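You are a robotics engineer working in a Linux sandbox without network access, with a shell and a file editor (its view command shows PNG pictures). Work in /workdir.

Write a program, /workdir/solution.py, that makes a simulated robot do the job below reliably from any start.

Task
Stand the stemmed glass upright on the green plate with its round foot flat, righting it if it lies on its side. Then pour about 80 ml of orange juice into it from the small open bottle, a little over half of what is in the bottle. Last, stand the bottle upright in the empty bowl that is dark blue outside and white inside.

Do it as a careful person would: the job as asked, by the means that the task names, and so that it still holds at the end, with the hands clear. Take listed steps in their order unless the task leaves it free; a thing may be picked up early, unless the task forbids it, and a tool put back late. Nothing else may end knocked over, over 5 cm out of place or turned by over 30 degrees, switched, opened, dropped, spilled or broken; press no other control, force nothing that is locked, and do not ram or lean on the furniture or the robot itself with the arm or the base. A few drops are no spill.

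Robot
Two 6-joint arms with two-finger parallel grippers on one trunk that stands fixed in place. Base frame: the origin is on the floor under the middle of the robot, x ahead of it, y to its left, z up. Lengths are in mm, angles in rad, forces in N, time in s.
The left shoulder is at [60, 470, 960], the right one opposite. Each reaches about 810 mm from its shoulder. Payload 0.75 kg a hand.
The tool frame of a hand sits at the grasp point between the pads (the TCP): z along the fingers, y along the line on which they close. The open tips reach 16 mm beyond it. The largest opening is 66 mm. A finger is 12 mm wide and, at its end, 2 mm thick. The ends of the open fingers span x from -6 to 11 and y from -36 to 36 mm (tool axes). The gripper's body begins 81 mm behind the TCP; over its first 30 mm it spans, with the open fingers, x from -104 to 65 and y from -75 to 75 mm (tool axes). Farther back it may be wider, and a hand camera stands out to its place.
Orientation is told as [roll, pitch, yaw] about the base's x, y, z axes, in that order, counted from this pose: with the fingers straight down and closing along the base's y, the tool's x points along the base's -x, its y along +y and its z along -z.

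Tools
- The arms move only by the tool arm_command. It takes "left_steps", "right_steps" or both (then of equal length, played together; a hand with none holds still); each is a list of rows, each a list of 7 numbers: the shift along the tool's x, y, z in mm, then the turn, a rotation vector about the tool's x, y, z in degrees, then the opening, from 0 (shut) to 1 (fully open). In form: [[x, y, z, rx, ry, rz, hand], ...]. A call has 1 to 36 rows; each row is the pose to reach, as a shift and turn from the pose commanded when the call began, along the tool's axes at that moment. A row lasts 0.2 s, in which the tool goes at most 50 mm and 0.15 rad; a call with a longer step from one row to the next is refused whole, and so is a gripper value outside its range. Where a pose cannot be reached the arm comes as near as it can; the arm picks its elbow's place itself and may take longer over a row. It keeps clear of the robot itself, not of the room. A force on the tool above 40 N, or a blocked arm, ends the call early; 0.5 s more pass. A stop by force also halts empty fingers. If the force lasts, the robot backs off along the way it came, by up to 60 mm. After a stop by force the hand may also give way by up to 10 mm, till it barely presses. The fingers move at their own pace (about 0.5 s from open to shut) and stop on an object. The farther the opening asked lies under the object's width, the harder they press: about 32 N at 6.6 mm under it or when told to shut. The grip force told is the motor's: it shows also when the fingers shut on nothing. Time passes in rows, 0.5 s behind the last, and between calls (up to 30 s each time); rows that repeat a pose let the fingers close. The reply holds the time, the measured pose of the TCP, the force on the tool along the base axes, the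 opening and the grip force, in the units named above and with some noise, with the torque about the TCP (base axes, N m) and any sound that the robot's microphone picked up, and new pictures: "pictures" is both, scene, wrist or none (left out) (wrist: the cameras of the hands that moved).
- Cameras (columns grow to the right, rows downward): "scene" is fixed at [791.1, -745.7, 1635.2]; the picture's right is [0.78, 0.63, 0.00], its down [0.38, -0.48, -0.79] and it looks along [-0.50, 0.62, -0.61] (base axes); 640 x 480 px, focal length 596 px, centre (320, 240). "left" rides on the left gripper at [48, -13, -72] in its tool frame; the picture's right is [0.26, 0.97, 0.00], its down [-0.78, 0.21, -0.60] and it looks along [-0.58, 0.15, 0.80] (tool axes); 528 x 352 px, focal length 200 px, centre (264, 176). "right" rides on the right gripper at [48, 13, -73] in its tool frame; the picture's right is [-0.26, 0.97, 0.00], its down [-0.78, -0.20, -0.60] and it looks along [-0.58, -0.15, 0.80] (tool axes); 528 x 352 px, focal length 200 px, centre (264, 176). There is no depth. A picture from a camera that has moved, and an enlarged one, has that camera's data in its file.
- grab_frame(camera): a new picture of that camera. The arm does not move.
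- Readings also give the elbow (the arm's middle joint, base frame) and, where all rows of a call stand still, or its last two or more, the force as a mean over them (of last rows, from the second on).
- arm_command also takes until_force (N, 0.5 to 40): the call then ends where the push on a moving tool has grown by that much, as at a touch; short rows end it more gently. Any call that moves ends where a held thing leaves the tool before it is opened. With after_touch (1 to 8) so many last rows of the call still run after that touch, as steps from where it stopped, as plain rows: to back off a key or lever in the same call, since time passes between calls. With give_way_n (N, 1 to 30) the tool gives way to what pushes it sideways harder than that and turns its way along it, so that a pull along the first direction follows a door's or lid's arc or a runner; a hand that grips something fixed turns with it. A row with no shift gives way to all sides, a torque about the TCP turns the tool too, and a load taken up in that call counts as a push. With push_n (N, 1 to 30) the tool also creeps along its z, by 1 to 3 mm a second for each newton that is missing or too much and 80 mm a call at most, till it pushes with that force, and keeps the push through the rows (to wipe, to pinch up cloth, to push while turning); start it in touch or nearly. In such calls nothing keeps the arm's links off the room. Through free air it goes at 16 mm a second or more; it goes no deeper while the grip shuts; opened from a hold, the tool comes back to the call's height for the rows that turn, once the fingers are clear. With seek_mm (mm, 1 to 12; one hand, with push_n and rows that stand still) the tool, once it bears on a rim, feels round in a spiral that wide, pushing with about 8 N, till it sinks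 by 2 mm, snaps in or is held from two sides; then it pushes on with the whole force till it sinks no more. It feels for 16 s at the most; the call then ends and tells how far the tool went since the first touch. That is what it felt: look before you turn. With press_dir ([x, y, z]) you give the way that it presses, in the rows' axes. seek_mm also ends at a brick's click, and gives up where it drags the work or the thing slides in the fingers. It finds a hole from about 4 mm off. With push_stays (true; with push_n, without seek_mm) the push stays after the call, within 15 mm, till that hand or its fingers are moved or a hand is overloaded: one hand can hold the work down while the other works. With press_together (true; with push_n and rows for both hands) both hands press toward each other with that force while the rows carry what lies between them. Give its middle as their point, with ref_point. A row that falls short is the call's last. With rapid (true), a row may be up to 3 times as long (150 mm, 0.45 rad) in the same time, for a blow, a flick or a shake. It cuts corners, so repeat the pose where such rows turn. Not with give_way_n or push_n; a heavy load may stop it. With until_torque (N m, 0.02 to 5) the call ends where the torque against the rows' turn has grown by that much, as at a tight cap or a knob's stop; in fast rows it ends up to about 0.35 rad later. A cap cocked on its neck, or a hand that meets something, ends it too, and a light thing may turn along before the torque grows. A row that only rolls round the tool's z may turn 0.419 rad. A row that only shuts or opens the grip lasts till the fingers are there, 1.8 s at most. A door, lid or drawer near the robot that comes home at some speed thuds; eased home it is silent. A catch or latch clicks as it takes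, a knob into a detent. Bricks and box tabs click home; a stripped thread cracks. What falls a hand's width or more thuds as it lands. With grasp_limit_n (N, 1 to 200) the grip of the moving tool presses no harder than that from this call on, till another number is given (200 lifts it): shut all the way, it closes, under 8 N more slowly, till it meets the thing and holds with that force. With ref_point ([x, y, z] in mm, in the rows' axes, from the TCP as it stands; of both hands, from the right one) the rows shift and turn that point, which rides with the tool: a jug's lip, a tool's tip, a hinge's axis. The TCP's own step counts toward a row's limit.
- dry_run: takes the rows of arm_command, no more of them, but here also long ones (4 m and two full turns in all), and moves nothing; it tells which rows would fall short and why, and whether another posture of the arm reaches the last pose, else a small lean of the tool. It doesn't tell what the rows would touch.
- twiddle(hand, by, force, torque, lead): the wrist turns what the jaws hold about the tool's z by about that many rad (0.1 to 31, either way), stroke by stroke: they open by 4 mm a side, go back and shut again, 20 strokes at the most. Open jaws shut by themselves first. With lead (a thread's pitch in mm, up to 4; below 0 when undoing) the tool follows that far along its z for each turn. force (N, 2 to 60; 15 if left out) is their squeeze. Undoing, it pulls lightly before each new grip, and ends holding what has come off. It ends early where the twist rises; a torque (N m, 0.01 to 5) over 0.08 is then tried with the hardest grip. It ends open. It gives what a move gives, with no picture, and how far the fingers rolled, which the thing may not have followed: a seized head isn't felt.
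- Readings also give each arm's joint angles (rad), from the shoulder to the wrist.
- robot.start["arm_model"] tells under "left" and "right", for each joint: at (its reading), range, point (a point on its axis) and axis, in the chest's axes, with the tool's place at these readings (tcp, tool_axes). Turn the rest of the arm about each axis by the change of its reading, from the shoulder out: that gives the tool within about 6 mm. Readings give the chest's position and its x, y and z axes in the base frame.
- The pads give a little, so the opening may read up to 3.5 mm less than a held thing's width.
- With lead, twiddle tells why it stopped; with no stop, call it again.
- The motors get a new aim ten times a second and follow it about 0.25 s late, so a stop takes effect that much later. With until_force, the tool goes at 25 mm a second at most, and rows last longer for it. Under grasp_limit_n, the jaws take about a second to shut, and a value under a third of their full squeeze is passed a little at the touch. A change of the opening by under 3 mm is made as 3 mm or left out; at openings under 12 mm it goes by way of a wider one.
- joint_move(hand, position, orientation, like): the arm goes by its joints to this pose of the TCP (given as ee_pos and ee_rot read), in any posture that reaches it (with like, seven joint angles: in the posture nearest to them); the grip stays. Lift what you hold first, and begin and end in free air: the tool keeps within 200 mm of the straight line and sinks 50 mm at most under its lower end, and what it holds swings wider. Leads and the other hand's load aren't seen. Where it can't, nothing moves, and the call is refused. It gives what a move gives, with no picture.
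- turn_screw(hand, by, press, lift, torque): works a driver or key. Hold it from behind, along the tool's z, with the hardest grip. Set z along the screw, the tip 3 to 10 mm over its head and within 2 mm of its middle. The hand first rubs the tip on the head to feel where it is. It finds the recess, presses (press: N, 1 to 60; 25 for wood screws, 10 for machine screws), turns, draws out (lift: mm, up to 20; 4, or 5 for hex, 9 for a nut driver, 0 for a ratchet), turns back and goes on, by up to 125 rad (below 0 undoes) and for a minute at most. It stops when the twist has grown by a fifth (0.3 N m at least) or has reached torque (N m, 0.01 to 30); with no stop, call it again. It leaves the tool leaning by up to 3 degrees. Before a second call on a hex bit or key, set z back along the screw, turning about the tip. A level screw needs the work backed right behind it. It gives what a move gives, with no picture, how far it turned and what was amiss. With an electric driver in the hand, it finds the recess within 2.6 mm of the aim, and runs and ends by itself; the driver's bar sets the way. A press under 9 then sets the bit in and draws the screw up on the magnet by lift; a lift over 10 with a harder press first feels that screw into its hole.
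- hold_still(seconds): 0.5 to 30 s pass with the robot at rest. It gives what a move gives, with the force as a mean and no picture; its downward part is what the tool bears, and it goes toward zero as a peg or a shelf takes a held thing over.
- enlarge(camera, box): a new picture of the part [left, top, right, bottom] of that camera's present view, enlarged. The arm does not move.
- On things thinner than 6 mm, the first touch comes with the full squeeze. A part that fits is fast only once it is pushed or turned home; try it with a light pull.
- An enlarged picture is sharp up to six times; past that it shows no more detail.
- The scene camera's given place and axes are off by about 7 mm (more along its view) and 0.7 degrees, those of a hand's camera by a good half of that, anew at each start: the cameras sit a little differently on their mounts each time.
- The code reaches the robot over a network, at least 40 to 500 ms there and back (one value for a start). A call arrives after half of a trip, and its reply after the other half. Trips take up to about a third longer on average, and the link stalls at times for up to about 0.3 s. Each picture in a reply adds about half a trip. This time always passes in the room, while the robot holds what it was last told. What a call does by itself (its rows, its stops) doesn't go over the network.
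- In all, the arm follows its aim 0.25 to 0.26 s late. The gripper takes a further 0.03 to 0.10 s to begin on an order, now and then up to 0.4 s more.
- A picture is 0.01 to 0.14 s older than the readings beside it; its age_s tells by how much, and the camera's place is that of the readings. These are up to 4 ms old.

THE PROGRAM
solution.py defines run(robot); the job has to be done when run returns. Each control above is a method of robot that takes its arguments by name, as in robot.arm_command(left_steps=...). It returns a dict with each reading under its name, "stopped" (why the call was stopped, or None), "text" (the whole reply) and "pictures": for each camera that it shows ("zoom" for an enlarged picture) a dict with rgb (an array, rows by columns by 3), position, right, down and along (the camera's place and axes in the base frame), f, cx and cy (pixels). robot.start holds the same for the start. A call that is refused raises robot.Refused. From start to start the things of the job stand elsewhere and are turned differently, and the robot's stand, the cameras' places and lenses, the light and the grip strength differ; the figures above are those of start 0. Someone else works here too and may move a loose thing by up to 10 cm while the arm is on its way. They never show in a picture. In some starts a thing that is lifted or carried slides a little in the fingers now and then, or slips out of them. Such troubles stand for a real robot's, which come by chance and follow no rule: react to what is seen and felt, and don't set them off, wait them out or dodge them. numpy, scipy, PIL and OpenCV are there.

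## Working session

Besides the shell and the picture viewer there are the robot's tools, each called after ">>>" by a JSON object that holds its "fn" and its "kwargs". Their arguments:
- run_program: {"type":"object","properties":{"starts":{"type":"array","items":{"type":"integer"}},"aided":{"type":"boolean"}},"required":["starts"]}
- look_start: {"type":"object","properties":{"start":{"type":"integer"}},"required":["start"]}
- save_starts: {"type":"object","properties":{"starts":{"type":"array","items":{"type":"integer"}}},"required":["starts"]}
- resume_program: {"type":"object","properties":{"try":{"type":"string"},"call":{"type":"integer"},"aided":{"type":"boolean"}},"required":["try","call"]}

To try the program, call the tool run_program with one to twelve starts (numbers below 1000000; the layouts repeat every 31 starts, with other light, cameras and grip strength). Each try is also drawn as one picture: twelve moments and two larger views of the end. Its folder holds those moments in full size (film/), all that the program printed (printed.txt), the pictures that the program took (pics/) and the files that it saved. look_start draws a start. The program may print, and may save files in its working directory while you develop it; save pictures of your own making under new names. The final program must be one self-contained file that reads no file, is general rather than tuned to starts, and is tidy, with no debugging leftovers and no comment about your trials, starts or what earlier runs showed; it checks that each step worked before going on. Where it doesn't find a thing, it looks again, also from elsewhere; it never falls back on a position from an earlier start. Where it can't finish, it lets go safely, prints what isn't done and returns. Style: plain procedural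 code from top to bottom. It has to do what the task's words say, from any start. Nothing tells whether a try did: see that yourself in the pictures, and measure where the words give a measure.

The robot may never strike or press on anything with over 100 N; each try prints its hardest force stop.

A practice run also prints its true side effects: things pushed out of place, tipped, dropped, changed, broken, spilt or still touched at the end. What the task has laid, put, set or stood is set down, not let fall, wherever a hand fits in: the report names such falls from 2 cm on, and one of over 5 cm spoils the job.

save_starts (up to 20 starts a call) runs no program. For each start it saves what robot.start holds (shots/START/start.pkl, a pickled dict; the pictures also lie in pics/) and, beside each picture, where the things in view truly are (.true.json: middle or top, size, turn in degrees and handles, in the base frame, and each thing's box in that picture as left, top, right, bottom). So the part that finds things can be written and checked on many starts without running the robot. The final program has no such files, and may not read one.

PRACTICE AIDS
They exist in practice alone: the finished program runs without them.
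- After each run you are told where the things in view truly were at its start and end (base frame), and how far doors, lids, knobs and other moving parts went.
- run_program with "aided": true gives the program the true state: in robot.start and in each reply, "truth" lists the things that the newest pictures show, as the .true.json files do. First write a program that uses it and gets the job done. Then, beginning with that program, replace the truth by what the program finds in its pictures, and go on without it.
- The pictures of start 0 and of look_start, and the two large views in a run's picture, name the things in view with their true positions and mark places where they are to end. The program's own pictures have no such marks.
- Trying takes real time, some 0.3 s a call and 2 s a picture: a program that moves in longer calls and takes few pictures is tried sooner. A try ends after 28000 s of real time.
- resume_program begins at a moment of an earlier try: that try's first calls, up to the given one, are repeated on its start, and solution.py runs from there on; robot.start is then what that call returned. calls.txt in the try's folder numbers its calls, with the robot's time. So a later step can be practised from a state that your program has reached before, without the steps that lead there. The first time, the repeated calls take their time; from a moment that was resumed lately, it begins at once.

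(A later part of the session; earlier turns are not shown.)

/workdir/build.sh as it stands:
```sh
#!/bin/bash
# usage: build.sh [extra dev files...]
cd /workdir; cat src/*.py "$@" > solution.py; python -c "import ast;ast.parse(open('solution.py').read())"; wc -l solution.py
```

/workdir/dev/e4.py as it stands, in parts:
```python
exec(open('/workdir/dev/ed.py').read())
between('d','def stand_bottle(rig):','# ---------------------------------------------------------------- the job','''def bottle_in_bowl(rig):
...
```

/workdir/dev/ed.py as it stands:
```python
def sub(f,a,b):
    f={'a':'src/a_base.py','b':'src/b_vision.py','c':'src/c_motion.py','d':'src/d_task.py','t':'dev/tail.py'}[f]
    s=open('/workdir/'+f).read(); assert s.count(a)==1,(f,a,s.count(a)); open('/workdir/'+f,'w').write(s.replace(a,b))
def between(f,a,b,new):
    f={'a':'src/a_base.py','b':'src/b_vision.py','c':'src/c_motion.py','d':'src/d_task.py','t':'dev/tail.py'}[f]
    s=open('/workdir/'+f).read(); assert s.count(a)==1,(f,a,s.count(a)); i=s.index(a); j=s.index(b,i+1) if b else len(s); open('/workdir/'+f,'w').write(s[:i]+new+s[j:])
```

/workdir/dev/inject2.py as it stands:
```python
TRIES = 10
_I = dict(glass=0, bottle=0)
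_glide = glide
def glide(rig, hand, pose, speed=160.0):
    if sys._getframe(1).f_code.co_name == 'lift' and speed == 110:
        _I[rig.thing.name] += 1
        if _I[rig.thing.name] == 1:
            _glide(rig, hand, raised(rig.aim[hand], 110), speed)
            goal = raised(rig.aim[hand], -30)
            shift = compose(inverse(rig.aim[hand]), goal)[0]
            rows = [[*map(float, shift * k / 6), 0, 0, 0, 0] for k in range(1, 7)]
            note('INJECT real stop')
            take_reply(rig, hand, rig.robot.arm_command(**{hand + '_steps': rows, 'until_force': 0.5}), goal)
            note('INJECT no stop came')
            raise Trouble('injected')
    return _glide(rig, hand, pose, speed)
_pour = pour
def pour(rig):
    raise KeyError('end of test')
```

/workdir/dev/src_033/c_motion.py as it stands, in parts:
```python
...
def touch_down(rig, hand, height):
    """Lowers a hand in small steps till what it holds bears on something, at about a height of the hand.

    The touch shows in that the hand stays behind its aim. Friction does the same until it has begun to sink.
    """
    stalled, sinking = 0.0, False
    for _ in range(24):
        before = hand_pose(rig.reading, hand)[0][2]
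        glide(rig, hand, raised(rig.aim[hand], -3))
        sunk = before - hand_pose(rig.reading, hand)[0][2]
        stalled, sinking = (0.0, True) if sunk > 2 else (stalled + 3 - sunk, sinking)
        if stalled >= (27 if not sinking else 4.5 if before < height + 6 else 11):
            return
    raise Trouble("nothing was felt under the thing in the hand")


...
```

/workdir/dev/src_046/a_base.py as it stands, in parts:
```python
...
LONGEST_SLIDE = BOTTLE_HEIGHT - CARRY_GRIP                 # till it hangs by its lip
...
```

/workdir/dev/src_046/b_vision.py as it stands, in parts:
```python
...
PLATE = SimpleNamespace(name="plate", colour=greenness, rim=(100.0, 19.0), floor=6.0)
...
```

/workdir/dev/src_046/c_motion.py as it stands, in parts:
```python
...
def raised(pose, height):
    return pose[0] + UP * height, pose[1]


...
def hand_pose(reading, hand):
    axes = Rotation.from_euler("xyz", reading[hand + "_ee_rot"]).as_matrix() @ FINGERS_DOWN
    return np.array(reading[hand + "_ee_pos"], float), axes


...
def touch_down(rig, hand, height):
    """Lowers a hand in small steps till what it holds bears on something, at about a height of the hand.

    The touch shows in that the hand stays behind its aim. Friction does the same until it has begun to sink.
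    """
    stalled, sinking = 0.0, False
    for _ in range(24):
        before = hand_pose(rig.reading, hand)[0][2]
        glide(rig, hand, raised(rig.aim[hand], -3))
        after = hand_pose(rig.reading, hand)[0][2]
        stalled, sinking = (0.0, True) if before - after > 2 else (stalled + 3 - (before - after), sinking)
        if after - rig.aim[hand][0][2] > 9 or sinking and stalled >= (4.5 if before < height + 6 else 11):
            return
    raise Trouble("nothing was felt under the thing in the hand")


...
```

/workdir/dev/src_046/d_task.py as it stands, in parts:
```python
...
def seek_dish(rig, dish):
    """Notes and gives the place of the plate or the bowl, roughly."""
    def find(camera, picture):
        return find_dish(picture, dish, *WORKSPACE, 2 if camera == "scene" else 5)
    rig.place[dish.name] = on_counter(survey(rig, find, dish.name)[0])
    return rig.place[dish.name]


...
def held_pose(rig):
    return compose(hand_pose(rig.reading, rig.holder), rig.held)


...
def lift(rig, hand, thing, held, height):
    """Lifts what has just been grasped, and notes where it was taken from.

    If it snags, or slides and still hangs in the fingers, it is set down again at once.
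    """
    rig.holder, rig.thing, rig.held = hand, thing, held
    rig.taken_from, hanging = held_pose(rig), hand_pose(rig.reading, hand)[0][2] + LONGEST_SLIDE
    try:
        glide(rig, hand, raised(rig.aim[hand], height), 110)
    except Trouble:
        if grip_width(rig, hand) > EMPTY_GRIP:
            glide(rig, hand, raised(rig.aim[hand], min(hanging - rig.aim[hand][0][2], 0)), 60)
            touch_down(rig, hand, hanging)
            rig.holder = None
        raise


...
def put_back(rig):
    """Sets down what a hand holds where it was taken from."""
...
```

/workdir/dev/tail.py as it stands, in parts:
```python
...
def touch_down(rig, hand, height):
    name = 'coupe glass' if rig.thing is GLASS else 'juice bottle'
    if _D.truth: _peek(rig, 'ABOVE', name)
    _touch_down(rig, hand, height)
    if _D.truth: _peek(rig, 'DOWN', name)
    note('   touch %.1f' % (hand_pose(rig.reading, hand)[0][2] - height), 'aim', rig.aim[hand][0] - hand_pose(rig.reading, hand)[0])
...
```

>>> {"fn": "run_program", "kwargs": {"starts": [3,7], "aided": true}}

```text
start 3: the program ran to its end; ended at 261 s after 197 calls; force stops 0; side effects: bottle is still touched; picture: runs/047_start3/film.png
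truly, at the start (base frame, mm): coupe glass middle [522.0, -370.0, 952.0], turned -138.0 degrees; side plate middle [551.0, -269.0, 910.0], turned -167.0 degrees; juice bottle middle [531.0, 203.0, 964.0], turned 96.0 degrees; cereal bowl middle [556.0, -11.0, 934.0], turned 72.0 degrees; lid middle [530.0, -530.0, 1007.0], turned -90.0 degrees; tea tin middle [530.0, -530.0, 956.0], turned -90.0 degrees
truly, at the end (base frame, mm): coupe glass middle [554.0, -272.0, 983.0], turned -156.0 degrees; side plate middle [551.0, -269.0, 910.0], turned -167.0 degrees; juice bottle middle [207.0, 66.0, 1092.0], turned -15.0 degrees; cereal bowl middle [556.0, -11.0, 934.0], turned 72.0 degrees
truly, parts that move: spray rocker turns from 12 (shut) to 0 (open) degrees: 0 at the start, 0 to 0 on the way, 0 at the end; spray head slides from 0 (shut) to 150 (open) mm: -0 at the start, -0 to -0 on the way, -0 at the end; pause button slides from 3 (shut) to 0 (open) mm: -0 at the start, -0 to -0 on the way, -0 at the end; toaster browning dial turns from 0 (shut) to 250 (open) degrees: 100 at the start, 100 to 100 on the way, 100 at the end
While standing the glass on the plate: the right arm did not get through: stopped in row 2 (right hand): the force on the tool changed by as much as was asked; the commanded pose now lies on the row's line, as far along as the tool got.
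While pouring the juice: the left arm did not get through: stopped in row 2 (left hand): the force on the tool changed by as much as was asked; the commanded pose now lies on the row's line, as far along as the tool got.
KeyError: 'end of test'

start 7: the program ran to its end; ended at 237 s after 185 calls; force stops 0; side effects: bottle is still touched; picture: runs/047_start7/film.png
truly, at the start (base frame, mm): coupe glass middle [467.0, -332.0, 948.0], turned -160.0 degrees; side plate middle [458.0, -121.0, 910.0], turned -176.0 degrees; juice bottle middle [419.0, 245.0, 964.0], turned -143.0 degrees; cereal bowl middle [515.0, 110.0, 934.0], turned -90.0 degrees; lid middle [480.0, -480.0, 1007.0], turned -90.0 degrees; tea tin middle [480.0, -480.0, 956.0], turned -90.0 degrees; bottle cap middle [570.0, 290.0, 908.0], turned -90.0 degrees
truly, at the end (base frame, mm): coupe glass middle [459.0, -122.0, 983.0], turned 179.0 degrees; side plate middle [457.0, -122.0, 910.0], turned -176.0 degrees; juice bottle middle [197.0, 55.0, 1062.0], turned 172.0 degrees; cereal bowl middle [515.0, 110.0, 934.0], turned -90.0 degrees; bottle cap middle [570.0, 290.0, 908.0], turned -90.0 degrees
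truly, parts that move: spray rocker turns from 12 (shut) to 0 (open) degrees: 0 at the start, 0 to 0 on the way, 0 at the end; spray head slides from 0 (shut) to 150 (open) mm: -0 at the start, -0 to -0 on the way, -0 at the end
While standing the glass on the plate: the right arm did not get through: stopped in row 3 (right hand): the force on the tool changed by as much as was asked; the commanded pose now lies on the row's line, as far along as the tool got.
While pouring the juice: the left arm did not get through: stopped in row 2 (left hand): the force on the tool changed by as much as was asked; the commanded pose now lies on the row's line, as far along as the tool got.
KeyError: 'end of test'
```

```bash
cd /workdir && for s in 3 7; do echo == $s; grep -n -A32 "INJECT" runs/047_start$s/dbg.txt | cut -c1-150 | grep -E "INJECT|lift|touch|ABOVE|DOWN|!!" ; done
```

```text
== 3
25:INJECT real stop
26-#30 38.7 lift<pick_glass r at [ 523.6 -381.5 1034.4] err [1.8 0.9 3.7] [-0.7  3.1 -0.1] F [5. 1. 2.] w 6.4 25.1 q4,5 -0.17 1.45 stopped in row 2 (r
27-#31 40.7 lift<pick_glass r at [ 524.  -381.2 1001.4] err [0.4 0.3 5.4] [ 0.2 -0.7  0.1] F [2. 0. 5.] w 6.4 25.2 q4,5 -0.17 1.33  
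28-   ABOVE v10 coupe glass [525.0, -369.0, 1004.0] tilt 82 plate [551.0, -269.0, 910.0] tilt 0 bowl [556.0, -11.0, 934.0] tilt 0
29-#33 41.9 touch_down<touch_down r at [ 523.3 -381.5  997.9] err [-0.3  0.   4.9] [ 0.2 -0.6  0.1] F [-0. -1.  4.] w 6.4 24.9 q4,5 -0.17 1.32  
30-#34 42.9 touch_down<touch_down r at [ 523.3 -381.6  995.4] err [-0.3 -0.1  5.4] [ 0.2 -0.6  0.2] F [1. 0. 4.] w 6.4 25.2 q4,5 -0.17 1.31  
31-#35 43.9 touch_down<touch_down r at [ 523.  -381.6  992.6] err [-0.6 -0.1  5.6] [ 0.2 -0.6  0.2] F [2. 1. 4.] w 6.4 25.1 q4,5 -0.17 1.30  
32-#36 44.9 touch_down<touch_down r at [ 523.6 -381.6  990.5] err [ 0.  -0.1  6.5] [ 0.2 -0.7  0.1] F [2. 0. 5.] w 6.4 25.3 q4,5 -0.17 1.29  
33-#37 45.9 touch_down<touch_down r at [ 523.5 -381.5  987.9] err [-0.1  0.   6.9] [ 0.2 -0.8  0.2] F [2. 1. 5.] w 6.4 25.4 q4,5 -0.17 1.29  
34-#38 46.9 touch_down<touch_down r at [ 523.2 -381.6  984.8] err [-0.4 -0.1  6.8] [ 0.2 -0.7  0.2] F [3. 1. 5.] w 6.4 24.6 q4,5 -0.17 1.28  
35-#39 47.9 touch_down<touch_down r at [ 524.  -381.3  980.8] err [0.4 0.2 5.8] [ 0.2 -0.6  0.2] F [2. 0. 6.] w 6.4 25.1 q4,5 -0.17 1.27  
36-#40 48.9 touch_down<touch_down r at [ 524.2 -381.1  978. ] err [0.6 0.4 6. ] [ 0.2 -0.7  0.1] F [ 1. -0.  5.] w 6.4 25.0 q4,5 -0.17 1.26  
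37-#41 49.9 touch_down<touch_down r at [ 524.1 -381.4  975.7] err [0.5 0.1 6.7] [ 0.2 -0.7 -0. ] F [ 3. -0.  6.] w 6.4 25.1 q4,5 -0.17 1.25  
38-#42 50.9 touch_down<touch_down r at [ 523.  -381.7  971.7] err [-0.6 -0.2  5.7] [ 0.2 -0.6  0.1] F [-1. -1.  4.] w 6.4 25.6 q4,5 -0.17 1.24  
39-#43 51.9 touch_down<touch_down r at [ 523.2 -381.4  970.3] err [-0.4  0.1  7.3] [ 0.2 -0.7  0.1] F [1. 1. 4.] w 6.4 25.1 q4,5 -0.17 1.24  
40-#44 52.9 touch_down<touch_down r at [ 522.7 -381.6  966.4] err [-0.9 -0.1  6.4] [ 0.2 -0.7  0.2] F [2. 1. 5.] w 6.4 25.0 q4,5 -0.18 1.22  
41-#45 53.9 touch_down<touch_down r at [ 523.3 -381.6  963.1] err [-0.3 -0.1  6.1] [ 0.2 -0.7  0.1] F [2. 1. 5.] w 6.4 25.0 q4,5 -0.18 1.21  
42-#46 54.9 touch_down<touch_down r at [ 523.3 -381.5  961. ] err [-0.3  0.   7. ] [ 0.2 -0.7  0.1] F [ 2. -0.  4.] w 6.4 25.0 q4,5 -0.18 1.21  
43-#47 55.9 touch_down<touch_down r at [ 524.1 -381.2  958. ] err [0.5 0.3 7. ] [ 0.2 -0.7  0.1] F [1. 0. 4.] w 6.4 25.1 q4,5 -0.18 1.20  
44-#48 56.9 touch_down<touch_down r at [ 524.1 -381.2  955.6] err [0.5 0.3 7.6] [ 0.2 -0.7 -0. ] F [ 3. -0.  6.] w 6.4 25.6 q4,5 -0.18 1.19  
45-#49 57.9 touch_down<touch_down r at [ 524.2 -381.   951.6] err [0.6 0.5 6.6] [ 0.2 -0.6 -0. ] F [ 3. -1.  4.] w 6.4 24.5 q4,5 -0.18 1.18  
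46-#50 58.9 touch_down<touch_down r at [ 524.7 -381.2  950. ] err [1.1 0.3 8. ] [ 0.1 -0.9  0.1] F [4. 1. 7.] w 6.4 25.0 q4,5 -0.18 1.18  
47-#51 59.9 touch_down<touch_down r at [ 525.2 -381.1  948.9] err [1.6 0.4 9.9] [ 0.1 -1.   0. ] F [ 2. -1.  8.] w 6.4 25.5 q4,5 -0.18 1.17  
48-   DOWN v11 coupe glass [526.0, -369.0, 951.0] tilt 82 plate [551.0, -269.0, 910.0] tilt 0 bowl [556.0, -11.0, 934.0] tilt 0
49-   touch -47.1 aim [-1.6 -0.4 -9.9]
50-!! While standing the glass on the plate: the right arm did not get through: stopped in row 2 (right hand): the force on the tool changed by as muc
122:INJECT real stop
123-#137 184.1 lift<pick_bottle l at [ 530.7  188.3 1074.9] err [ 1.7 -3.4 -0.3] [ 1.6  2.6 -0. ] F [ 11. -10.   6.] w 47.4 24.4 q4,5 -0.49 1.11 stopp
124-#138 186.1 lift<pick_bottle l at [ 530.9  188.  1034. ] err [ 0.2 -0.3 -1.2] [-0.7 -0.6 -0. ] F [11. -9.  5.] w 47.4 25.1 q4,5 -0.54 0.98  
125-   ABOVE v39 juice bottle [537.0, 195.0, 1010.0] tilt 1 plate [551.0, -269.0, 910.0] tilt 0 bowl [556.0, -11.0, 934.0] tilt 0
126-#140 187.3 touch_down<touch_down l at [ 531.2  187.9 1032.3] err [ 0.5 -0.4  0.1] [-0.8 -0.8 -0.1] F [ 9. -8.  4.] w 47.4 24.7 q4,5 -0.54 0.97  
127-#141 188.3 touch_down<touch_down l at [ 531.   188.6 1029.4] err [0.3 0.3 0.2] [-0.7 -0.7  0.1] F [ 9. -8.  4.] w 47.4 25.0 q4,5 -0.55 0.96  
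128-#142 189.3 touch_down<touch_down l at [ 530.9  188.6 1027.3] err [0.2 0.3 1.1] [-0.8 -0.8 -0. ] F [ 8. -9.  4.] w 47.4 25.1 q4,5 -0.55 0.95  
129-#143 190.3 touch_down<touch_down l at [ 530.8  188.7 1025.1] err [0.1 0.4 1.9] [-0.8 -0.9  0.1] F [ 8. -7.  4.] w 47.4 24.8 q4,5 -0.55 0.94  
130-#144 191.3 touch_down<touch_down l at [ 530.9  188.6 1022.9] err [0.2 0.3 2.7] [-1. -1.  0.] F [ 7. -7.  5.] w 47.4 25.1 q4,5 -0.56 0.94  
131-#145 192.3 touch_down<touch_down l at [ 530.7  189.  1021. ] err [0.  0.7 3.8] [-1. -1.  0.] F [ 7. -6.  5.] w 47.4 24.7 q4,5 -0.56 0.93  
132-#146 193.3 touch_down<touch_down l at [ 530.2  189.2 1018.3] err [-0.5  0.9  4.1] [-1. -1.  0.] F [ 7. -6.  3.] w 47.4 24.9 q4,5 -0.56 0.92  
133-#147 194.3 touch_down<touch_down l at [ 530.5  188.9 1016.8] err [-0.2  0.6  5.6] [-1.1 -1.2  0. ] F [ 6. -5.  5.] w 47.4 25.0 q4,5 -0.57 0.91  
134-#148 195.4 touch_down<touch_down l at [ 530.6  189.  1015.4] err [-0.1  0.7  7.2] [-1.2 -1.3  0.1] F [ 5. -5.  5.] w 47.4 24.9 q4,5 -0.57 0.91  
135-#149 196.4 touch_down<touch_down l at [ 530.7  189.  1013.5] err [0.  0.7 8.3] [-1.2 -1.5  0.1] F [ 4. -4.  5.] w 47.4 25.2 q4,5 -0.57 0.90  
136-#150 197.4 touch_down<touch_down l at [ 530.5  189.3 1011.6] err [-0.2  1.   9.4] [-1.3 -1.5  0.2] F [ 3. -3.  7.] w 47.4 24.7 q4,5 -0.58 0.89  
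137-   DOWN v40 juice bottle [537.0, 197.0, 987.0] tilt 0 plate [551.0, -269.0, 910.0] tilt 0 bowl [556.0, -11.0, 934.0] tilt 0
138-   touch -23.6 aim [ 0.2 -1.  -9.4]
139-!! While pouring the juice: the left arm did not get through: stopped in row 2 (left hand): the force on the tool changed by as much as was asked;
== 7
14:INJECT real stop
15-#17 21.8 lift<pick_glass r at [ 470.7 -345.4 1037.5] err [0.4 0.6 6.6] [-1.1  3.   0. ] F [-12.  -6.  -8.] w 6.7 23.1 q4,5 -0.18 1.71 stopped in ro
16-#18 23.7 lift<pick_glass r at [ 471.3 -344.6  998.8] err [0.6 0.8 3.1] [ 0.3 -0.5  0.2] F [3. 2. 3.] w 6.7 23.2 q4,5 -0.17 1.57  
17-   ABOVE v8 coupe glass [470.0, -331.0, 994.0] tilt 96 plate [458.0, -121.0, 910.0] tilt 0 bowl [515.0, 110.0, 934.0] tilt 0
18-#20 24.8 touch_down<touch_down r at [ 471.7 -344.6  997.5] err [1.  0.8 4.8] [ 0.3 -0.7  0.2] F [4. 2. 5.] w 6.7 23.2 q4,5 -0.17 1.56  
19-#21 25.7 touch_down<touch_down r at [ 471.  -344.8  993.5] err [0.3 0.6 3.8] [ 0.3 -0.6  0.1] F [5. 2. 5.] w 6.7 23.1 q4,5 -0.17 1.55  
20-#22 26.7 touch_down<touch_down r at [ 471.6 -344.7  991.7] err [0.9 0.7 5. ] [ 0.4 -0.7  0.1] F [4. 2. 6.] w 6.7 22.8 q4,5 -0.17 1.54  
21-#23 27.6 touch_down<touch_down r at [ 471.7 -344.7  989.6] err [1.  0.7 5.9] [ 0.4 -0.8  0.2] F [3. 2. 5.] w 6.7 23.0 q4,5 -0.17 1.53  
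22-#24 28.6 touch_down<touch_down r at [ 471.3 -344.8  986.1] err [0.6 0.6 5.4] [ 0.4 -0.7  0.1] F [-1.  1.  3.] w 6.7 22.8 q4,5 -0.17 1.52  
23-#25 29.6 touch_down<touch_down r at [ 471.1 -344.5  984.1] err [0.4 0.9 6.4] [ 0.4 -0.8  0.1] F [1. 1. 5.] w 6.7 23.0 q4,5 -0.17 1.51  
24-#26 30.5 touch_down<touch_down r at [ 471.5 -344.9  981.6] err [0.8 0.5 6.9] [ 0.5 -0.8  0.1] F [2. 0. 6.] w 6.7 23.1 q4,5 -0.17 1.51  
25-#27 31.5 touch_down<touch_down r at [ 471.6 -344.6  978.3] err [0.9 0.8 6.6] [ 0.5 -0.9  0.1] F [3. 1. 4.] w 6.7 23.6 q4,5 -0.17 1.50  
26-#28 32.5 touch_down<touch_down r at [ 471.1 -344.7  975. ] err [0.4 0.7 6.3] [ 0.4 -0.8  0.1] F [-3. -1.  4.] w 6.7 23.1 q4,5 -0.17 1.49  
27-#29 33.4 touch_down<touch_down r at [ 471.1 -344.7  972.5] err [0.4 0.7 6.8] [ 0.5 -0.8  0.1] F [2. 2. 5.] w 6.7 23.4 q4,5 -0.17 1.48  
28-#30 34.4 touch_down<touch_down r at [ 471.3 -344.5  969.6] err [0.6 0.9 6.9] [ 0.5 -0.8  0.1] F [2. 2. 4.] w 6.7 23.3 q4,5 -0.17 1.47  
29-#31 35.3 touch_down<touch_down r at [ 471.6 -344.4  967.2] err [0.9 1.  7.5] [ 0.5 -0.8  0.1] F [2. 2. 4.] w 6.7 22.9 q4,5 -0.17 1.46  
30-#32 36.3 touch_down<touch_down r at [ 471.9 -344.4  965.5] err [1.2 1.  8.8] [ 0.6 -0.9  0.1] F [3. 1. 8.] w 6.7 22.7 q4,5 -0.17 1.46  
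31-#33 37.2 touch_down<touch_down r at [ 472.4 -344.5  962.8] err [1.7 0.9 9.1] [ 0.6 -1.1  0.2] F [2. 0. 7.] w 6.7 22.6 q4,5 -0.17 1.45  
32-   DOWN v9 coupe glass [471.0, -331.0, 959.0] tilt 94 plate [458.0, -121.0, 910.0] tilt 0 bowl [515.0, 110.0, 934.0] tilt 0
33-   touch -32.9 aim [-1.7 -0.9 -9.1]
34-!! While standing the glass on the plate: the right arm did not get through: stopped in row 3 (right hand): the force on the tool changed by as muc
104:INJECT real stop
105-#117 155.9 lift<pick_bottle l at [ 423.2  241.3 1064.4] err [1.9 0.4 8.6] [ 1.8  2.2 -0.1] F [-1. -0. -2.] w 47.7 23.0 q4,5 0.24 1.02 stopped in r
106-#118 157.8 lift<pick_bottle l at [ 423.1  240.5 1027.8] err [-0.1 -0.8  5.6] [-0.4 -0.1  0. ] F [1. 0. 6.] w 47.7 23.2 q4,5 0.27 0.90  
107-   ABOVE v37 juice bottle [421.0, 244.0, 1017.0] tilt 2 plate [457.0, -122.0, 910.0] tilt 0 bowl [515.0, 110.0, 934.0] tilt 0
108-#120 158.9 touch_down<touch_down l at [ 422.5  240.7 1024.4] err [-0.7 -0.6  5.2] [-0.4 -0.1 -0.1] F [ 1. -0.  5.] w 47.7 22.7 q4,5 0.28 0.89  
109-#121 159.8 touch_down<touch_down l at [ 423.   240.6 1021.5] err [-0.2 -0.7  5.3] [-0.4 -0.1 -0.1] F [1. 0. 5.] w 47.7 22.9 q4,5 0.28 0.88  
110-#122 160.8 touch_down<touch_down l at [ 422.5  240.7 1018.5] err [-0.7 -0.6  5.3] [-0.4 -0.1 -0.1] F [1. 1. 4.] w 47.7 22.6 q4,5 0.28 0.87  
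111-#123 161.8 touch_down<touch_down l at [ 423.1  240.5 1015.7] err [-0.1 -0.8  5.5] [-0.5 -0.2 -0.1] F [2. 0. 5.] w 47.7 23.2 q4,5 0.28 0.86  
112-#124 162.7 touch_down<touch_down l at [ 422.3  240.7 1012.5] err [-0.9 -0.6  5.3] [-0.4 -0.1 -0.1] F [2. 0. 6.] w 47.7 22.7 q4,5 0.29 0.85  
113-#125 163.7 touch_down<touch_down l at [ 422.8  240.6 1009.8] err [-0.4 -0.7  5.6] [-0.5 -0.2  0. ] F [ 1. -0.  5.] w 47.7 22.9 q4,5 0.29 0.84  
114-#126 164.7 touch_down<touch_down l at [ 422.6  240.2 1007.1] err [-0.6 -1.1  5.9] [-0.5 -0.2 -0.1] F [ 2. -1.  5.] w 47.7 22.9 q4,5 0.29 0.83  
115-#127 165.6 touch_down<touch_down l at [ 422.8  240.2 1003.6] err [-0.4 -1.1  5.4] [-0.5 -0.2 -0.1] F [ 1. -0.  5.] w 47.7 23.1 q4,5 0.29 0.82  
116-#128 166.6 touch_down<touch_down l at [ 422.7  240.3 1000.9] err [-0.5 -1.   5.7] [-0.5 -0.2 -0.1] F [ 1. -1.  6.] w 47.7 23.3 q4,5 0.30 0.81  
117-#129 167.5 touch_down<touch_down l at [422.5 240.3 997.9] err [-0.7 -1.   5.7] [-0.5 -0.2 -0.1] F [1. 0. 6.] w 47.7 22.9 q4,5 0.30 0.81  
118-#130 168.5 touch_down<touch_down l at [422.6 240.6 994.9] err [-0.6 -0.7  5.7] [-0.5 -0.2 -0.2] F [0. 0. 5.] w 47.7 23.2 q4,5 0.30 0.79  
119-#131 169.5 touch_down<touch_down l at [422.7 240.4 991.8] err [-0.5 -0.9  5.6] [-0.5 -0.2 -0.2] F [-0.  0.  6.] w 47.7 22.8 q4,5 0.30 0.79  
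120-#132 170.4 touch_down<touch_down l at [422.6 240.7 987.9] err [-0.6 -0.6  4.7] [-0.4 -0.1 -0.1] F [ 2. -0.  6.] w 47.7 23.0 q4,5 0.31 0.77  
121-#133 171.4 touch_down<touch_down l at [422.6 240.7 985.1] err [-0.6 -0.6  4.9] [-0.5 -0.2 -0.1] F [ 1. -1.  5.] w 47.7 22.7 q4,5 0.31 0.76  
122-#134 172.3 touch_down<touch_down l at [422.7 240.6 982.3] err [-0.5 -0.7  5.1] [-0.5 -0.2  0. ] F [1. 1. 5.] w 47.7 22.5 q4,5 0.31 0.75  
123-#135 173.3 touch_down<touch_down l at [423.6 240.1 980.1] err [ 0.4 -1.2  5.9] [-0.5 -0.2  0. ] F [2. 0. 4.] w 47.7 23.1 q4,5 0.32 0.75  
124-#136 174.3 touch_down<touch_down l at [423.1 240.2 976.4] err [-0.1 -1.1  5.2] [-0.5 -0.2  0. ] F [0. 0. 5.] w 47.7 22.6 q4,5 0.32 0.74  
125-#137 175.2 touch_down<touch_down l at [423.3 239.7 975.7] err [ 0.1 -1.6  7.5] [-0.7 -0.4 -0.1] F [2. 0. 8.] w 47.7 22.9 q4,5 0.33 0.73  
126-#138 176.2 touch_down<touch_down l at [424.  239.4 975.3] err [ 0.8 -1.9 10.1] [-1.  -0.7 -0.1] F [ 2. -1. 10.] w 47.7 23.3 q4,5 0.33 0.72  
127-   DOWN v38 juice bottle [423.0, 243.0, 964.0] tilt 1 plate [457.0, -122.0, 910.0] tilt 0 bowl [515.0, 110.0, 934.0] tilt 0
128-   touch -46.9 aim [ -0.8   1.9 -10.1]
129-!! While pouring the juice: the left arm did not get through: stopped in row 2 (left hand): the force on the tool changed by as much as was asked;
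```

```bash
cd /workdir && python - <<'EOF'
exec(open('/workdir/dev/ed.py').read())
sub('c','''        after = hand_pose(rig.reading, hand)[0][2]
        stalled, sinking = (0.0, True) if before - after > 2 else (stalled + 3 - (before - after), sinking)
        if after - rig.aim[hand][0][2] > 9 or sinking and stalled >= (4.5 if before < height + 6 else 11):
            return
''','''        sunk = before - hand_pose(rig.reading, hand)[0][2]
        stalled, sinking = (0.0, True) if sunk > 2 else (stalled + 3 - sunk, sinking)
        pressing = sunk < 1.2 and before - sunk - rig.aim[hand][0][2] > 9
        if pressing or sinking and stalled >= (4.5 if before < height + 6 else 11):
            return
''')
sub('d','''    rig.taken_from, hanging = held_pose(rig), hand_pose(rig.reading, hand)[0][2] + LONGEST_SLIDE
''','''    rig.taken_from, grasped_at = held_pose(rig), hand_pose(rig.reading, hand)[0][2]
''')
sub('d','''            glide(rig, hand, raised(rig.aim[hand], min(hanging - rig.aim[hand][0][2], 0)), 60)
            touch_down(rig, hand, hanging)
''','''            glide(rig, hand, raised(rig.aim[hand], min(grasped_at + LONGEST_SLIDE - rig.aim[hand][0][2], 0)), 60)
            touch_down(rig, hand, grasped_at)
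''')
EOF
./build.sh dev/tail.py dev/inject2.py
```

```text
1511 solution.py
```

>>> {"fn": "run_program", "kwargs": {"starts": [3], "aided": true}}

```text
start 3: the program ran to its end; ended at 312 s after 225 calls; force stops 0; side effects: bottle is still touched; picture: runs/048_start3/film.png
truly, at the start (base frame, mm): coupe glass middle [522.0, -370.0, 952.0], turned -138.0 degrees; side plate middle [551.0, -269.0, 910.0], turned -167.0 degrees; juice bottle middle [531.0, 203.0, 964.0], turned 96.0 degrees; cereal bowl middle [556.0, -11.0, 934.0], turned 72.0 degrees; lid middle [530.0, -530.0, 1007.0], turned -90.0 degrees; tea tin middle [530.0, -530.0, 956.0], turned -90.0 degrees
truly, at the end (base frame, mm): coupe glass middle [553.0, -273.0, 983.0], turned -172.0 degrees; side plate middle [551.0, -269.0, 910.0], turned -167.0 degrees; juice bottle middle [206.0, 65.0, 1091.0], turned -14.0 degrees; cereal bowl middle [556.0, -11.0, 934.0], turned 72.0 degrees
truly, parts that move: spray rocker turns from 12 (shut) to 0 (open) degrees: 0 at the start, 0 to 0 on the way, 0 at the end; pause button slides from 3 (shut) to 0 (open) mm: -0 at the start, -0 to -0 on the way, -0 at the end; spray head slides from 0 (shut) to 150 (open) mm: -0 at the start, -0 to -0 on the way, -0 at the end; toaster browning dial turns from 0 (shut) to 250 (open) degrees: 100 at the start, 100 to 100 on the way, 100 at the end
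While standing the glass on the plate: the right arm did not get through: stopped in row 2 (right hand): the force on the tool changed by as much as was asked; the commanded pose now lies on the row's line, as far along as the tool got.
While standing the glass on the plate: the fingers did not get in line with the glass.
While pouring the juice: the left arm did not get through: stopped in row 2 (left hand): the force on the tool changed by as much as was asked; the commanded pose now lies on the row's line, as far along as the tool got.
KeyError: 'end of test'
```

```bash
cd /workdir && for s in 3; do echo == $s; grep -n -A36 "INJECT" runs/048_start$s/dbg.txt | cut -c1-110 | grep -E "INJECT|lift|touch|ABOVE|DOWN|!!" ; done
```

```text
== 3
18:INJECT real stop
19-#21 28.3 lift<pick_glass r at [ 523.2 -382.5 1037.1] err [0.1 0.8 3.6] [-0.8  3.3  0.2] F [4. 1. 1.] w 6.4 
20-#22 30.3 lift<pick_glass r at [ 523.3 -382.4 1002.2] err [0.1 0.1 5.8] [ 0.3 -0.6 -0. ] F [3. 0. 4.] w 6.4 
21-   ABOVE v8 coupe glass [524.0, -369.0, 1003.0] tilt 86 plate [551.0, -269.0, 910.0] tilt 0 bowl [556.0, -1
22-#24 31.4 touch_down<touch_down r at [ 523.3 -382.1 1000.3] err [0.1 0.4 6.9] [ 0.3 -0.7 -0. ] F [ 3. -1.  6
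23-#25 32.4 touch_down<touch_down r at [ 523.1 -382.3  997.6] err [-0.1  0.2  7.2] [ 0.3 -0.7 -0. ] F [ 3. -0.
24-#26 33.4 touch_down<touch_down r at [ 523.  -381.5  994.1] err [-0.2  1.   6.7] [ 0.3 -0.7 -0. ] F [2. 1. 5
25-#27 34.4 touch_down<touch_down r at [ 522.6 -381.8  991.9] err [-0.6  0.7  7.5] [ 0.3 -0.7 -0. ] F [3. 0. 5
26-#28 35.4 touch_down<touch_down r at [ 523.3 -381.4  988.8] err [0.1 1.1 7.4] [ 0.3 -0.8  0.1] F [2. 1. 5.] 
27-#29 36.5 touch_down<touch_down r at [ 523.5 -381.1  985. ] err [0.3 1.4 6.6] [ 0.3 -0.6  0. ] F [4. 1. 5.] 
28-#30 37.5 touch_down<touch_down r at [ 523.  -381.5  981.3] err [-0.2  1.   5.9] [ 0.3 -0.6  0.2] F [4. 1. 5
29-#31 38.6 touch_down<touch_down r at [ 523.1 -381.5  979.2] err [-0.1  1.   6.8] [ 0.3 -0.8  0.2] F [2. 1. 6
30-#32 39.6 touch_down<touch_down r at [ 522.8 -381.5  977.1] err [-0.4  1.   7.7] [ 0.3 -0.8  0.2] F [2. 1. 6
31-#33 40.6 touch_down<touch_down r at [ 523.2 -381.4  973.6] err [0.  1.1 7.2] [ 0.3 -0.7  0.3] F [3. 2. 5.] 
32-#34 41.6 touch_down<touch_down r at [ 523.8 -381.3  970.7] err [0.6 1.2 7.3] [ 0.3 -0.7  0.3] F [2. 1. 4.] 
33-#35 42.7 touch_down<touch_down r at [ 524.1 -381.3  967.2] err [0.9 1.2 6.8] [ 0.3 -0.7  0.3] F [1. 1. 5.] 
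34-#36 43.7 touch_down<touch_down r at [ 524.  -381.5  964.1] err [0.8 1.  6.7] [ 0.3 -0.8  0. ] F [2. 0. 4.] 
35-#37 44.7 touch_down<touch_down r at [ 523.1 -381.6  960.5] err [-0.1  0.9  6.1] [ 0.3 -0.8  0. ] F [-0.  0.
36-#38 45.7 touch_down<touch_down r at [ 523.5 -381.6  958.3] err [0.3 0.9 6.9] [ 0.3 -0.8  0. ] F [1. 1. 6.] 
37-#39 46.7 touch_down<touch_down r at [ 522.9 -382.   955.7] err [-0.3  0.5  7.3] [ 0.3 -0.8  0.2] F [ 2. -0.
38-#40 47.7 touch_down<touch_down r at [ 522.7 -382.1  953.3] err [-0.5  0.4  7.9] [ 0.2 -0.9  0.1] F [3. 2. 7
39-#41 48.7 touch_down<touch_down r at [ 523.9 -382.   951.4] err [0.7 0.5 9. ] [ 0.3 -1.1 -0.1] F [ 3. -1.  8
40-#42 49.7 touch_down<touch_down r at [ 524.1 -382.1  949.2] err [0.9 0.4 9.8] [ 0.3 -1.2 -0.1] F [3. 0. 7.] 
41-#43 50.7 touch_down<touch_down r at [ 525.2 -382.1  948.5] err [ 2.   0.4 12.1] [ 0.3 -1.4 -0.1] F [ 3.  1.
42-   DOWN v9 coupe glass [526.0, -369.0, 951.0] tilt 81 plate [551.0, -269.0, 910.0] tilt 0 bowl [556.0, -11.
43-   touch -0.4 aim [ -2.   -0.4 -12.1]
44-!! While standing the glass on the plate: the right arm did not get through: stopped in row 2 (right hand):
149:INJECT real stop
150-#170 239.8 lift<pick_bottle l at [ 533.8  189.3 1073.1] err [ 2.1 -2.  -1.2] [1.5 2.4 0.1] F [10. -9.  6.]
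151-#171 241.8 lift<pick_bottle l at [ 533.4  189.4 1035.1] err [-0.4  0.1  2.2] [-0.5 -0.4  0.2] F [ 8. -6.  
152-   ABOVE v47 juice bottle [536.0, 196.0, 1013.0] tilt 1 plate [551.0, -269.0, 910.0] tilt 0 bowl [556.0, -
153-#173 243.0 touch_down<touch_down l at [ 533.   189.6 1032.3] err [-0.8  0.3  2.4] [-0.5 -0.3  0.2] F [ 9. 
154-#174 244.0 touch_down<touch_down l at [ 533.6  189.2 1031.5] err [-0.2 -0.1  4.6] [-0.7 -0.6  0.1] F [ 8. 
155-#175 245.0 touch_down<touch_down l at [ 533.3  189.2 1029. ] err [-0.5 -0.1  5.1] [-0.7 -0.6  0. ] F [ 7. 
156-#176 246.0 touch_down<touch_down l at [ 533.8  188.8 1028.2] err [ 0.  -0.5  7.3] [-0.8 -0.9  0.1] F [ 6. 
157-#177 247.0 touch_down<touch_down l at [ 533.6  189.1 1025.3] err [-0.2 -0.2  7.4] [-0.8 -0.9  0.1] F [ 2. 
158-#178 248.0 touch_down<touch_down l at [ 533.7  188.9 1023.9] err [-0.1 -0.4  9. ] [-0.9 -1.   0.1] F [ 4. 
159-#179 249.0 touch_down<touch_down l at [ 533.4  189.4 1019.9] err [-0.4  0.1  8. ] [-0.8 -1.   0.1] F [ 5. 
160-#180 250.0 touch_down<touch_down l at [ 533.6  189.2 1019.1] err [-0.2 -0.1 10.2] [-1.  -1.1  0.1] F [ 4. 
161-   DOWN v48 juice bottle [536.0, 197.0, 997.0] tilt 0 plate [551.0, -269.0, 910.0] tilt 0 bowl [556.0, -11
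162-   touch 33.7 aim [  0.2   0.1 -10.2]
163-!! While pouring the juice: the left arm did not get through: stopped in row 2 (left hand): the force on t
183-#206 284.9 lift<pick_bottle l at [ 535.8  187.1 1143.5] err [ -0.1   0.6 -11.3] [ 0.7  1.1 -0. ] F [-18.  
```

```bash
cd /workdir && python - <<'EOF'
exec(open('/workdir/dev/ed.py').read())
sub('c','''        sunk = before - hand_pose(rig.reading, hand)[0][2]
        stalled, sinking = (0.0, True) if sunk > 2 else (stalled + 3 - sunk, sinking)
        pressing = sunk < 1.2 and before - sunk - rig.aim[hand][0][2] > 9
        if pressing or sinking and stalled >= (4.5 if before < height + 6 else 11):
            return
''','''        after = hand_pose(rig.reading, hand)[0][2]
        stalled, sinking = (0.0, True) if before - after > 2 else (stalled + 3 - (before - after), sinking)
        doubt = 0 if before < height + 6 else 6.5
        if after - rig.aim[hand][0][2] > 9 + doubt or sinking and stalled >= 4.5 + doubt:
            return
''')
sub('c','''    The touch shows in that the hand stays behind its aim. Friction does the same until it has begun to sink.
''','''    The touch shows in that the hand stays behind its aim. Friction does the same, above all until the
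    hand has begun to sink, so a touch well above that height has to be firmer to be believed.
''')
EOF
sed -n 44,100p runs/048_start3/dbg.txt | cut -c1-200
```

```text
!! While standing the glass on the plate: the right arm did not get through: stopped in row 2 (right hand): the force on the tool changed by as much as was asked; the commanded pose now lies on the ro
#46 54.1 withdraw<recover l at [ 297.8  471.  1173.7] err [-2.9  0.5  0.1] [ 0.1 -0.2 -0. ] F [ -9.   1. -14.] w 65.9 0.0 q4,5 -0.00 1.95  
#47 55.8 move_joints<rest l at [ 232.6  299.9 1166.1] err [ 2.6 -0.1 -3.9] [0.7 0.9 0.4] F [ 6. -3. 11.] w 65.9 0.1 q4,5 0.00 1.43  
#48 57.4 withdraw<recover r at [ 522.6 -381.2  958.8] err [-0.6  1.3 -5.6] [-0.   0.3 -0.1] F [-8. -2. -7.] w 65.9 0.0 q4,5 -0.17 1.23  
#49 60.8 glide_in_reach<withdraw r at [ 505.4 -366.3 1086.9] err [  1.3   1.3 -13. ] [-0.4  1.3 -0.3] F [ 1. -1. -8.] w 65.9 0.2 q4,5 -0.17 1.65  
#50 63.7 move_joints<rest r at [ 231.7 -257.8 1165.6] err [ 1.7  2.2 -4.4] [-1.   0.7  0.2] F [6. 7. 7.] w 65.9 0.0 q4,5 -0.05 -0.20  
   v10 seek_dish<stand_glass dish plate [ 553.9 -272.7  899.5] tilt 1.7 az -12 yaw 0.0 level 0.0 m 0.00 (0.3s) off [ 3. -4. -0.]
#52 66.1 move_joints<watch l at [ 366.2   12.1 1180.3] err [ 0.6  1.7 -9.7] [1.4 0.9 0.1] F [-12.  18. -14.] w 65.9 0.0 q4,5 0.00 1.35  
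   v11 glass_on_plate<stand_glass dish plate [ 555.3 -284.4  918.4] tilt 3.2 az 145 yaw 0.1 level 0.0 m 0.00 (0.6s) off [  4. -15.  18.]
   v12 glass_on_plate<stand_glass search glass [ 534.6 -274.5  899.6] tilt 2.4 az -78 yaw 0.0 level 72.0 m 0.00 (0.6s) off [14. 91. 25.]
#56 72.8 move_joints<rest l at [ 232.8  297.2 1168. ] err [ 2.8 -2.8 -2. ] [0.4 0.3 0.1] F [ 4. -7.  8.] w 65.9 0.1 q4,5 -0.00 1.42  
   v13 seek_glass<pick_glass search glass [ 525.5 -449.6  950.6] tilt 80.3 az 88 yaw 90.0 level 0.0 m 0.47 (2.3s) off [ 7. -5. 12.]
#58 78.0 move_joints<pick_glass r at [ 498.4 -369.7 1092.3] err [-1.4  1.4 -5.7] [-0.   0.8  0.2] F [-17.  -5. -10.] w 65.9 0.1 q4,5 -0.15 1.58  
   v14 pick_glass<stand_glass search glass [ 521.2 -442.8  938.1] tilt 82.0 az 91 yaw 89.1 level 72.0 m 0.44 (0.9s) off [-1.  2. -3.]
#61 84.2 take<pick_glass r at [ 517.1 -370.3 1010.7] err [-3.1 -0.3 -6. ] [-0.3  0.5  0. ] F [-20.  -6.  -8.] w 65.9 0.0 q4,5 -0.12 1.60  
#62 85.2 settle<take r at [ 520.6 -370.3 1016.9] err [-2.6 -0.6 -5.8] [-0.3  0.8 -0.1] F [-21.  -5.  -8.] w 65.9 0.0 q4,5 -0.12 1.62  
   v15 take<pick_glass search glass [ 522.8 -444.5  936.4] tilt 79.3 az 91 yaw 89.4 level 72.0 m 0.43 (0.6s) off [ 0.  0. -1.]
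#65 88.9 take<pick_glass r at [ 522.1 -378.8  970.7] err [ 0.7 -0.  -2.6] [-0.4  0.4  0. ] F [3. 1. 6.] w 65.9 0.1 q4,5 -0.08 1.46  
   v16 take<pick_glass search glass [ 521.8 -443.5  940.7] tilt 81.6 az 91 yaw 2.4 level 72.0 m 0.37 (0.5s) off [-0.  2. -0.]
#68 92.5 run_up<take r at [ 511.7 -374.7  983.1] err [  1.7  -1.4 -18.7] [-0.5  2.4 -0.2] F [20.  5.  2.] w 65.9 0.1 q4,5 -0.17 1.27  
#69 93.7 run_up<take r at [ 514.9 -374.8  973.1] err [-0.2  1.4 -4.4] [-0.3  1.1  0.2] F [8. 3. 5.] w 65.9 0.0 q4,5 -0.17 1.20  
   v17 take<pick_glass search glass [ 523.6 -445.4  935.6] tilt 79.9 az 92 yaw 3.4 level 72.0 m 0.40 (0.5s) off [ 0. -1. -3.]
#72 97.3 run_up<take r at [ 517.9 -377.3  996.7] err [-4.1  1.1 -4.9] [-0.3  0.9 -0.1] F [-20.  -4.  -6.] w 65.9 0.0 q4,5 -0.09 1.52  
#73 98.5 run_up<take r at [ 521.6 -378.5  976.7] err [-0.4  2.   0. ] [-0.2  0.5  0. ] F [3. 1. 6.] w 65.9 0.0 q4,5 -0.09 1.46  
#74 99.5 settle<take r at [ 521.3 -379.1  971. ] err [-0.9  2.2 -0.9] [-0.1  0.2 -0.3] F [2. 1. 6.] w 65.9 0.1 q4,5 -0.09 1.45  
   v18 take<pick_glass search glass [ 521.6 -444.   940. ] tilt 81.2 az 91 yaw 4.8 level 72.0 m 0.37 (0.6s) off [-1.  1. -0.]
#77 103.2 run_up<take r at [ 513.5 -377.   981.2] err [  2.   -0.6 -18.8] [-0.7  2.7 -0. ] F [20.  5.  3.] w 65.9 0.0 q4,5 -0.16 1.27  
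#78 104.4 run_up<take r at [ 516.  -377.   968.5] err [-0.6  2.1 -7.2] [-0.3  1.3  0.3] F [8. 3. 5.] w 65.9 0.0 q4,5 -0.17 1.20  
#79 105.4 settle<take r at [ 516.2 -377.9  966.7] err [  0.1   1.2 -14.7] [-0.5  2.1  0. ] F [14.  4.  2.] w 65.9 0.0 q4,5 -0.17 1.19  
#80 106.4 settle<take r at [ 515.8 -378.3  968.8] err [  0.4  -0.  -20.2] [-0.7  2.5 -0.1] F [18.  5. -0.] w 65.9 0.0 q4,5 -0.17 1.19  
#81 107.4 settle<take r at [ 515.  -377.6  973.5] err [ -0.1  -0.6 -20.9] [-0.8  2.4 -0.1] F [14.  3. -1.] w 65.9 0.1 q4,5 -0.17 1.19  
   v19 take<pick_glass search glass [ 520.8 -444.3  939.6] tilt 81.4 az 91 yaw 4.4 level 72.0 m 0.40 (0.5s) off [-1.  1. -1.]
!! While standing the glass on the plate: the fingers did not get in line with the glass.
#85 112.5 withdraw<recover r at [ 513.7 -378.1  978.9] err [ -1.4  -1.1 -23.5] [-0.9  2.7 -0.3] F [ 1. -0. -9.] w 65.9 0.1 q4,5 -0.17 1.21  
#86 115.7 glide_in_reach<withdraw r at [ 490.7 -365.4 1118.1] err [  5.    0.2 -18.1] [-0.6  2.2 -0.4] F [-3. -2. -8.] w 65.9 0.0 q4,5 -0.17 1.64  
#87 118.6 move_joints<rest r at [ 232.2 -258.3 1165.7] err [ 2.2  1.7 -4.3] [-1.   0.8 -0.1] F [7. 6. 7.] w 65.9 0.0 q4,5 -0.01 -0.20  
   v20 seek_dish<stand_glass dish plate [ 553.9 -272.8  899.7] tilt 1.6 az -9 yaw 0.0 level 0.0 m 0.00 (0.3s) off [ 3. -4. -0.]
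#89 121.1 move_joints<watch l at [ 472.7   58.2 1133.9] err [ -1.1   0.5 -11.1] [1.  1.3 0.2] F [-18.  13. -11.] w 65.9 0.1 q4,5 0.48 1.26  
   v21 glass_on_plate<stand_glass dish plate [ 560.  -278.3  912.2] tilt 3.2 az 153 yaw 0.0 level 0.0 m 0.00 (0.5s) off [ 9. -9. 12.]
   v22 glass_on_plate<stand_glass search glass [ 568.1 -296.8  917. ] tilt 1.5 az -67 yaw 0.0 level 72.0 m 0.09 (0.6s) off [48. 70. 42.]
#93 127.6 move_joints<rest l at [ 232.9  296.8 1167.6] err [ 2.9 -3.2 -2.4] [ 0.5  0.5 -0.2] F [ 8. -4.  8.] w 65.9 0.1 q4,5 0.00 1.42  
#94 130.7 move_joints<seek_glass r at [ 389.1 -479.9 1137.7] err [-0.9  1.8 -4.2] [-0.   0.6  0.1] F [-13.   1. -10.] w 65.9 0.0 q4,5 -0.04 1.83  
   v23 seek_glass<pick_glass search glass [ 522.9 -428.5  929.9] tilt 76.9 az 94 yaw 7.9 level 0.0 m 0.30 (2.3s) off [-3. 15. -5.]
#97 137.5 move_joints<pick_glass r at [ 517.3 -362.5 1078.6] err [-0.7 -1.7 -6. ] [-0.1  1.1 -0. ] F [-22.  -6. -13.] w 65.9 0.0 q4,5 -0.03 1.84  
   v24 pick_glass<stand_glass search glass [ 523.1 -442.5  939.2] tilt 81.3 az 91 yaw 78.6 level 72.0 m 0.47 (1.0s) off [ 0.  3. -1.]
#100 143.5 take<pick_glass r at [ 509.5 -369.9  999.2] err [  2.1   0.8 -18. ] [-0.5  2.5 -0. ] F [19.  4.  3.] w 65.9 0.2 q4,5 -0.16 1.32  
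#101 144.7 settle<take r at [ 508.1 -371.5 1016.6] err [  2.8   0.  -18.5] [-0.8  2.5 -0.2] F [18.  5.  3.] w 65.9 0.1 q4,5 -0.17 1.32  
   v25 take<pick_glass search glass [ 522.7 -445.1  936.8] tilt 79.9 az 92 yaw 80.2 level 72.0 m 0.39 (0.6s) off [-1. -0. -2.]
#104 148.6 take<pick_glass r at [ 517.7 -378.8  967. ] err [-3.   0.2 -6.1] [-0.2  0.6 -0. ] F [-14.  -3.  -2.] w 65.9 0.1 q4,5 -0.09 1.45  
#105 149.6 settle<take r at [ 519.9 -380.   971.4] err [-3.8 -0.8 -7.7] [-0.2  1.1  0. ] F [-18.  -4.  -5.] w 65.9 0.0 q4,5 -0.08 1.46  
   v26 take<pick_glass search glass [ 522.6 -444.7  934.7] tilt 79.3 az 92 yaw 80.9 level 72.0 m 0.39 (0.5s) off [-0. -0. -3.]
#108 153.2 settle<take r at [ 523.1 -379.1  952.4] err [-1.2  1.  -2. ] [0.1 0.5 0. ] F [ 2. -0.  5.] w 65.9 0.0 q4,5 -0.08 1.39  
#109 154.2 settle<take r at [ 521.4 -380.4  947.8] err [-0.7  1.5 -1.1] [0.  0.3 0.2] F [2. 1. 6.] w 65.9 0.0 q4,5 -0.09 1.38  
   OPEN v27 coupe glass [521.0, -369.0, 952.0] tilt 81 plate [551.0, -269.0, 910.0] tilt 0 bowl [556.0, -11.0, 934.0] tilt 0
#111 156.1 set_grip<set_grip r at [ 521.  -381.3  944.7] err [-1.1  0.6 -4.2] [-0.1  0.3  0.3] F [4. 2. 6.] w 5.4 24.8 q4,5 -0.09 1.37  
   SHUT v28 coupe glass [521.0, -369.0, 951.0] tilt 81 plate [551.0, -269.0, 910.0] tilt 0 bowl [556.0, -11.0, 934.0] tilt 0
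#113 159.1 lift<pick_glass r at [ 522.  -381.  1080.3] err [-0.1  0.9 -8.6] [-0.2  1.  -0.1] F [-24.  -6. -15.] w 5.4 24.9 q4,5 -0.09 1.85  
```

```bash
cd /workdir && cat > dev/inject3.py <<'EOF'
def stand_glass(rig):
    seek_dish(rig, PLATE)
def pass_bottle(rig, dip):
    put_back(rig)
    raise KeyError('end of test')
EOF
./build.sh dev/tail.py dev/inject2.py dev/inject3.py
```

```text
1517 solution.py
```

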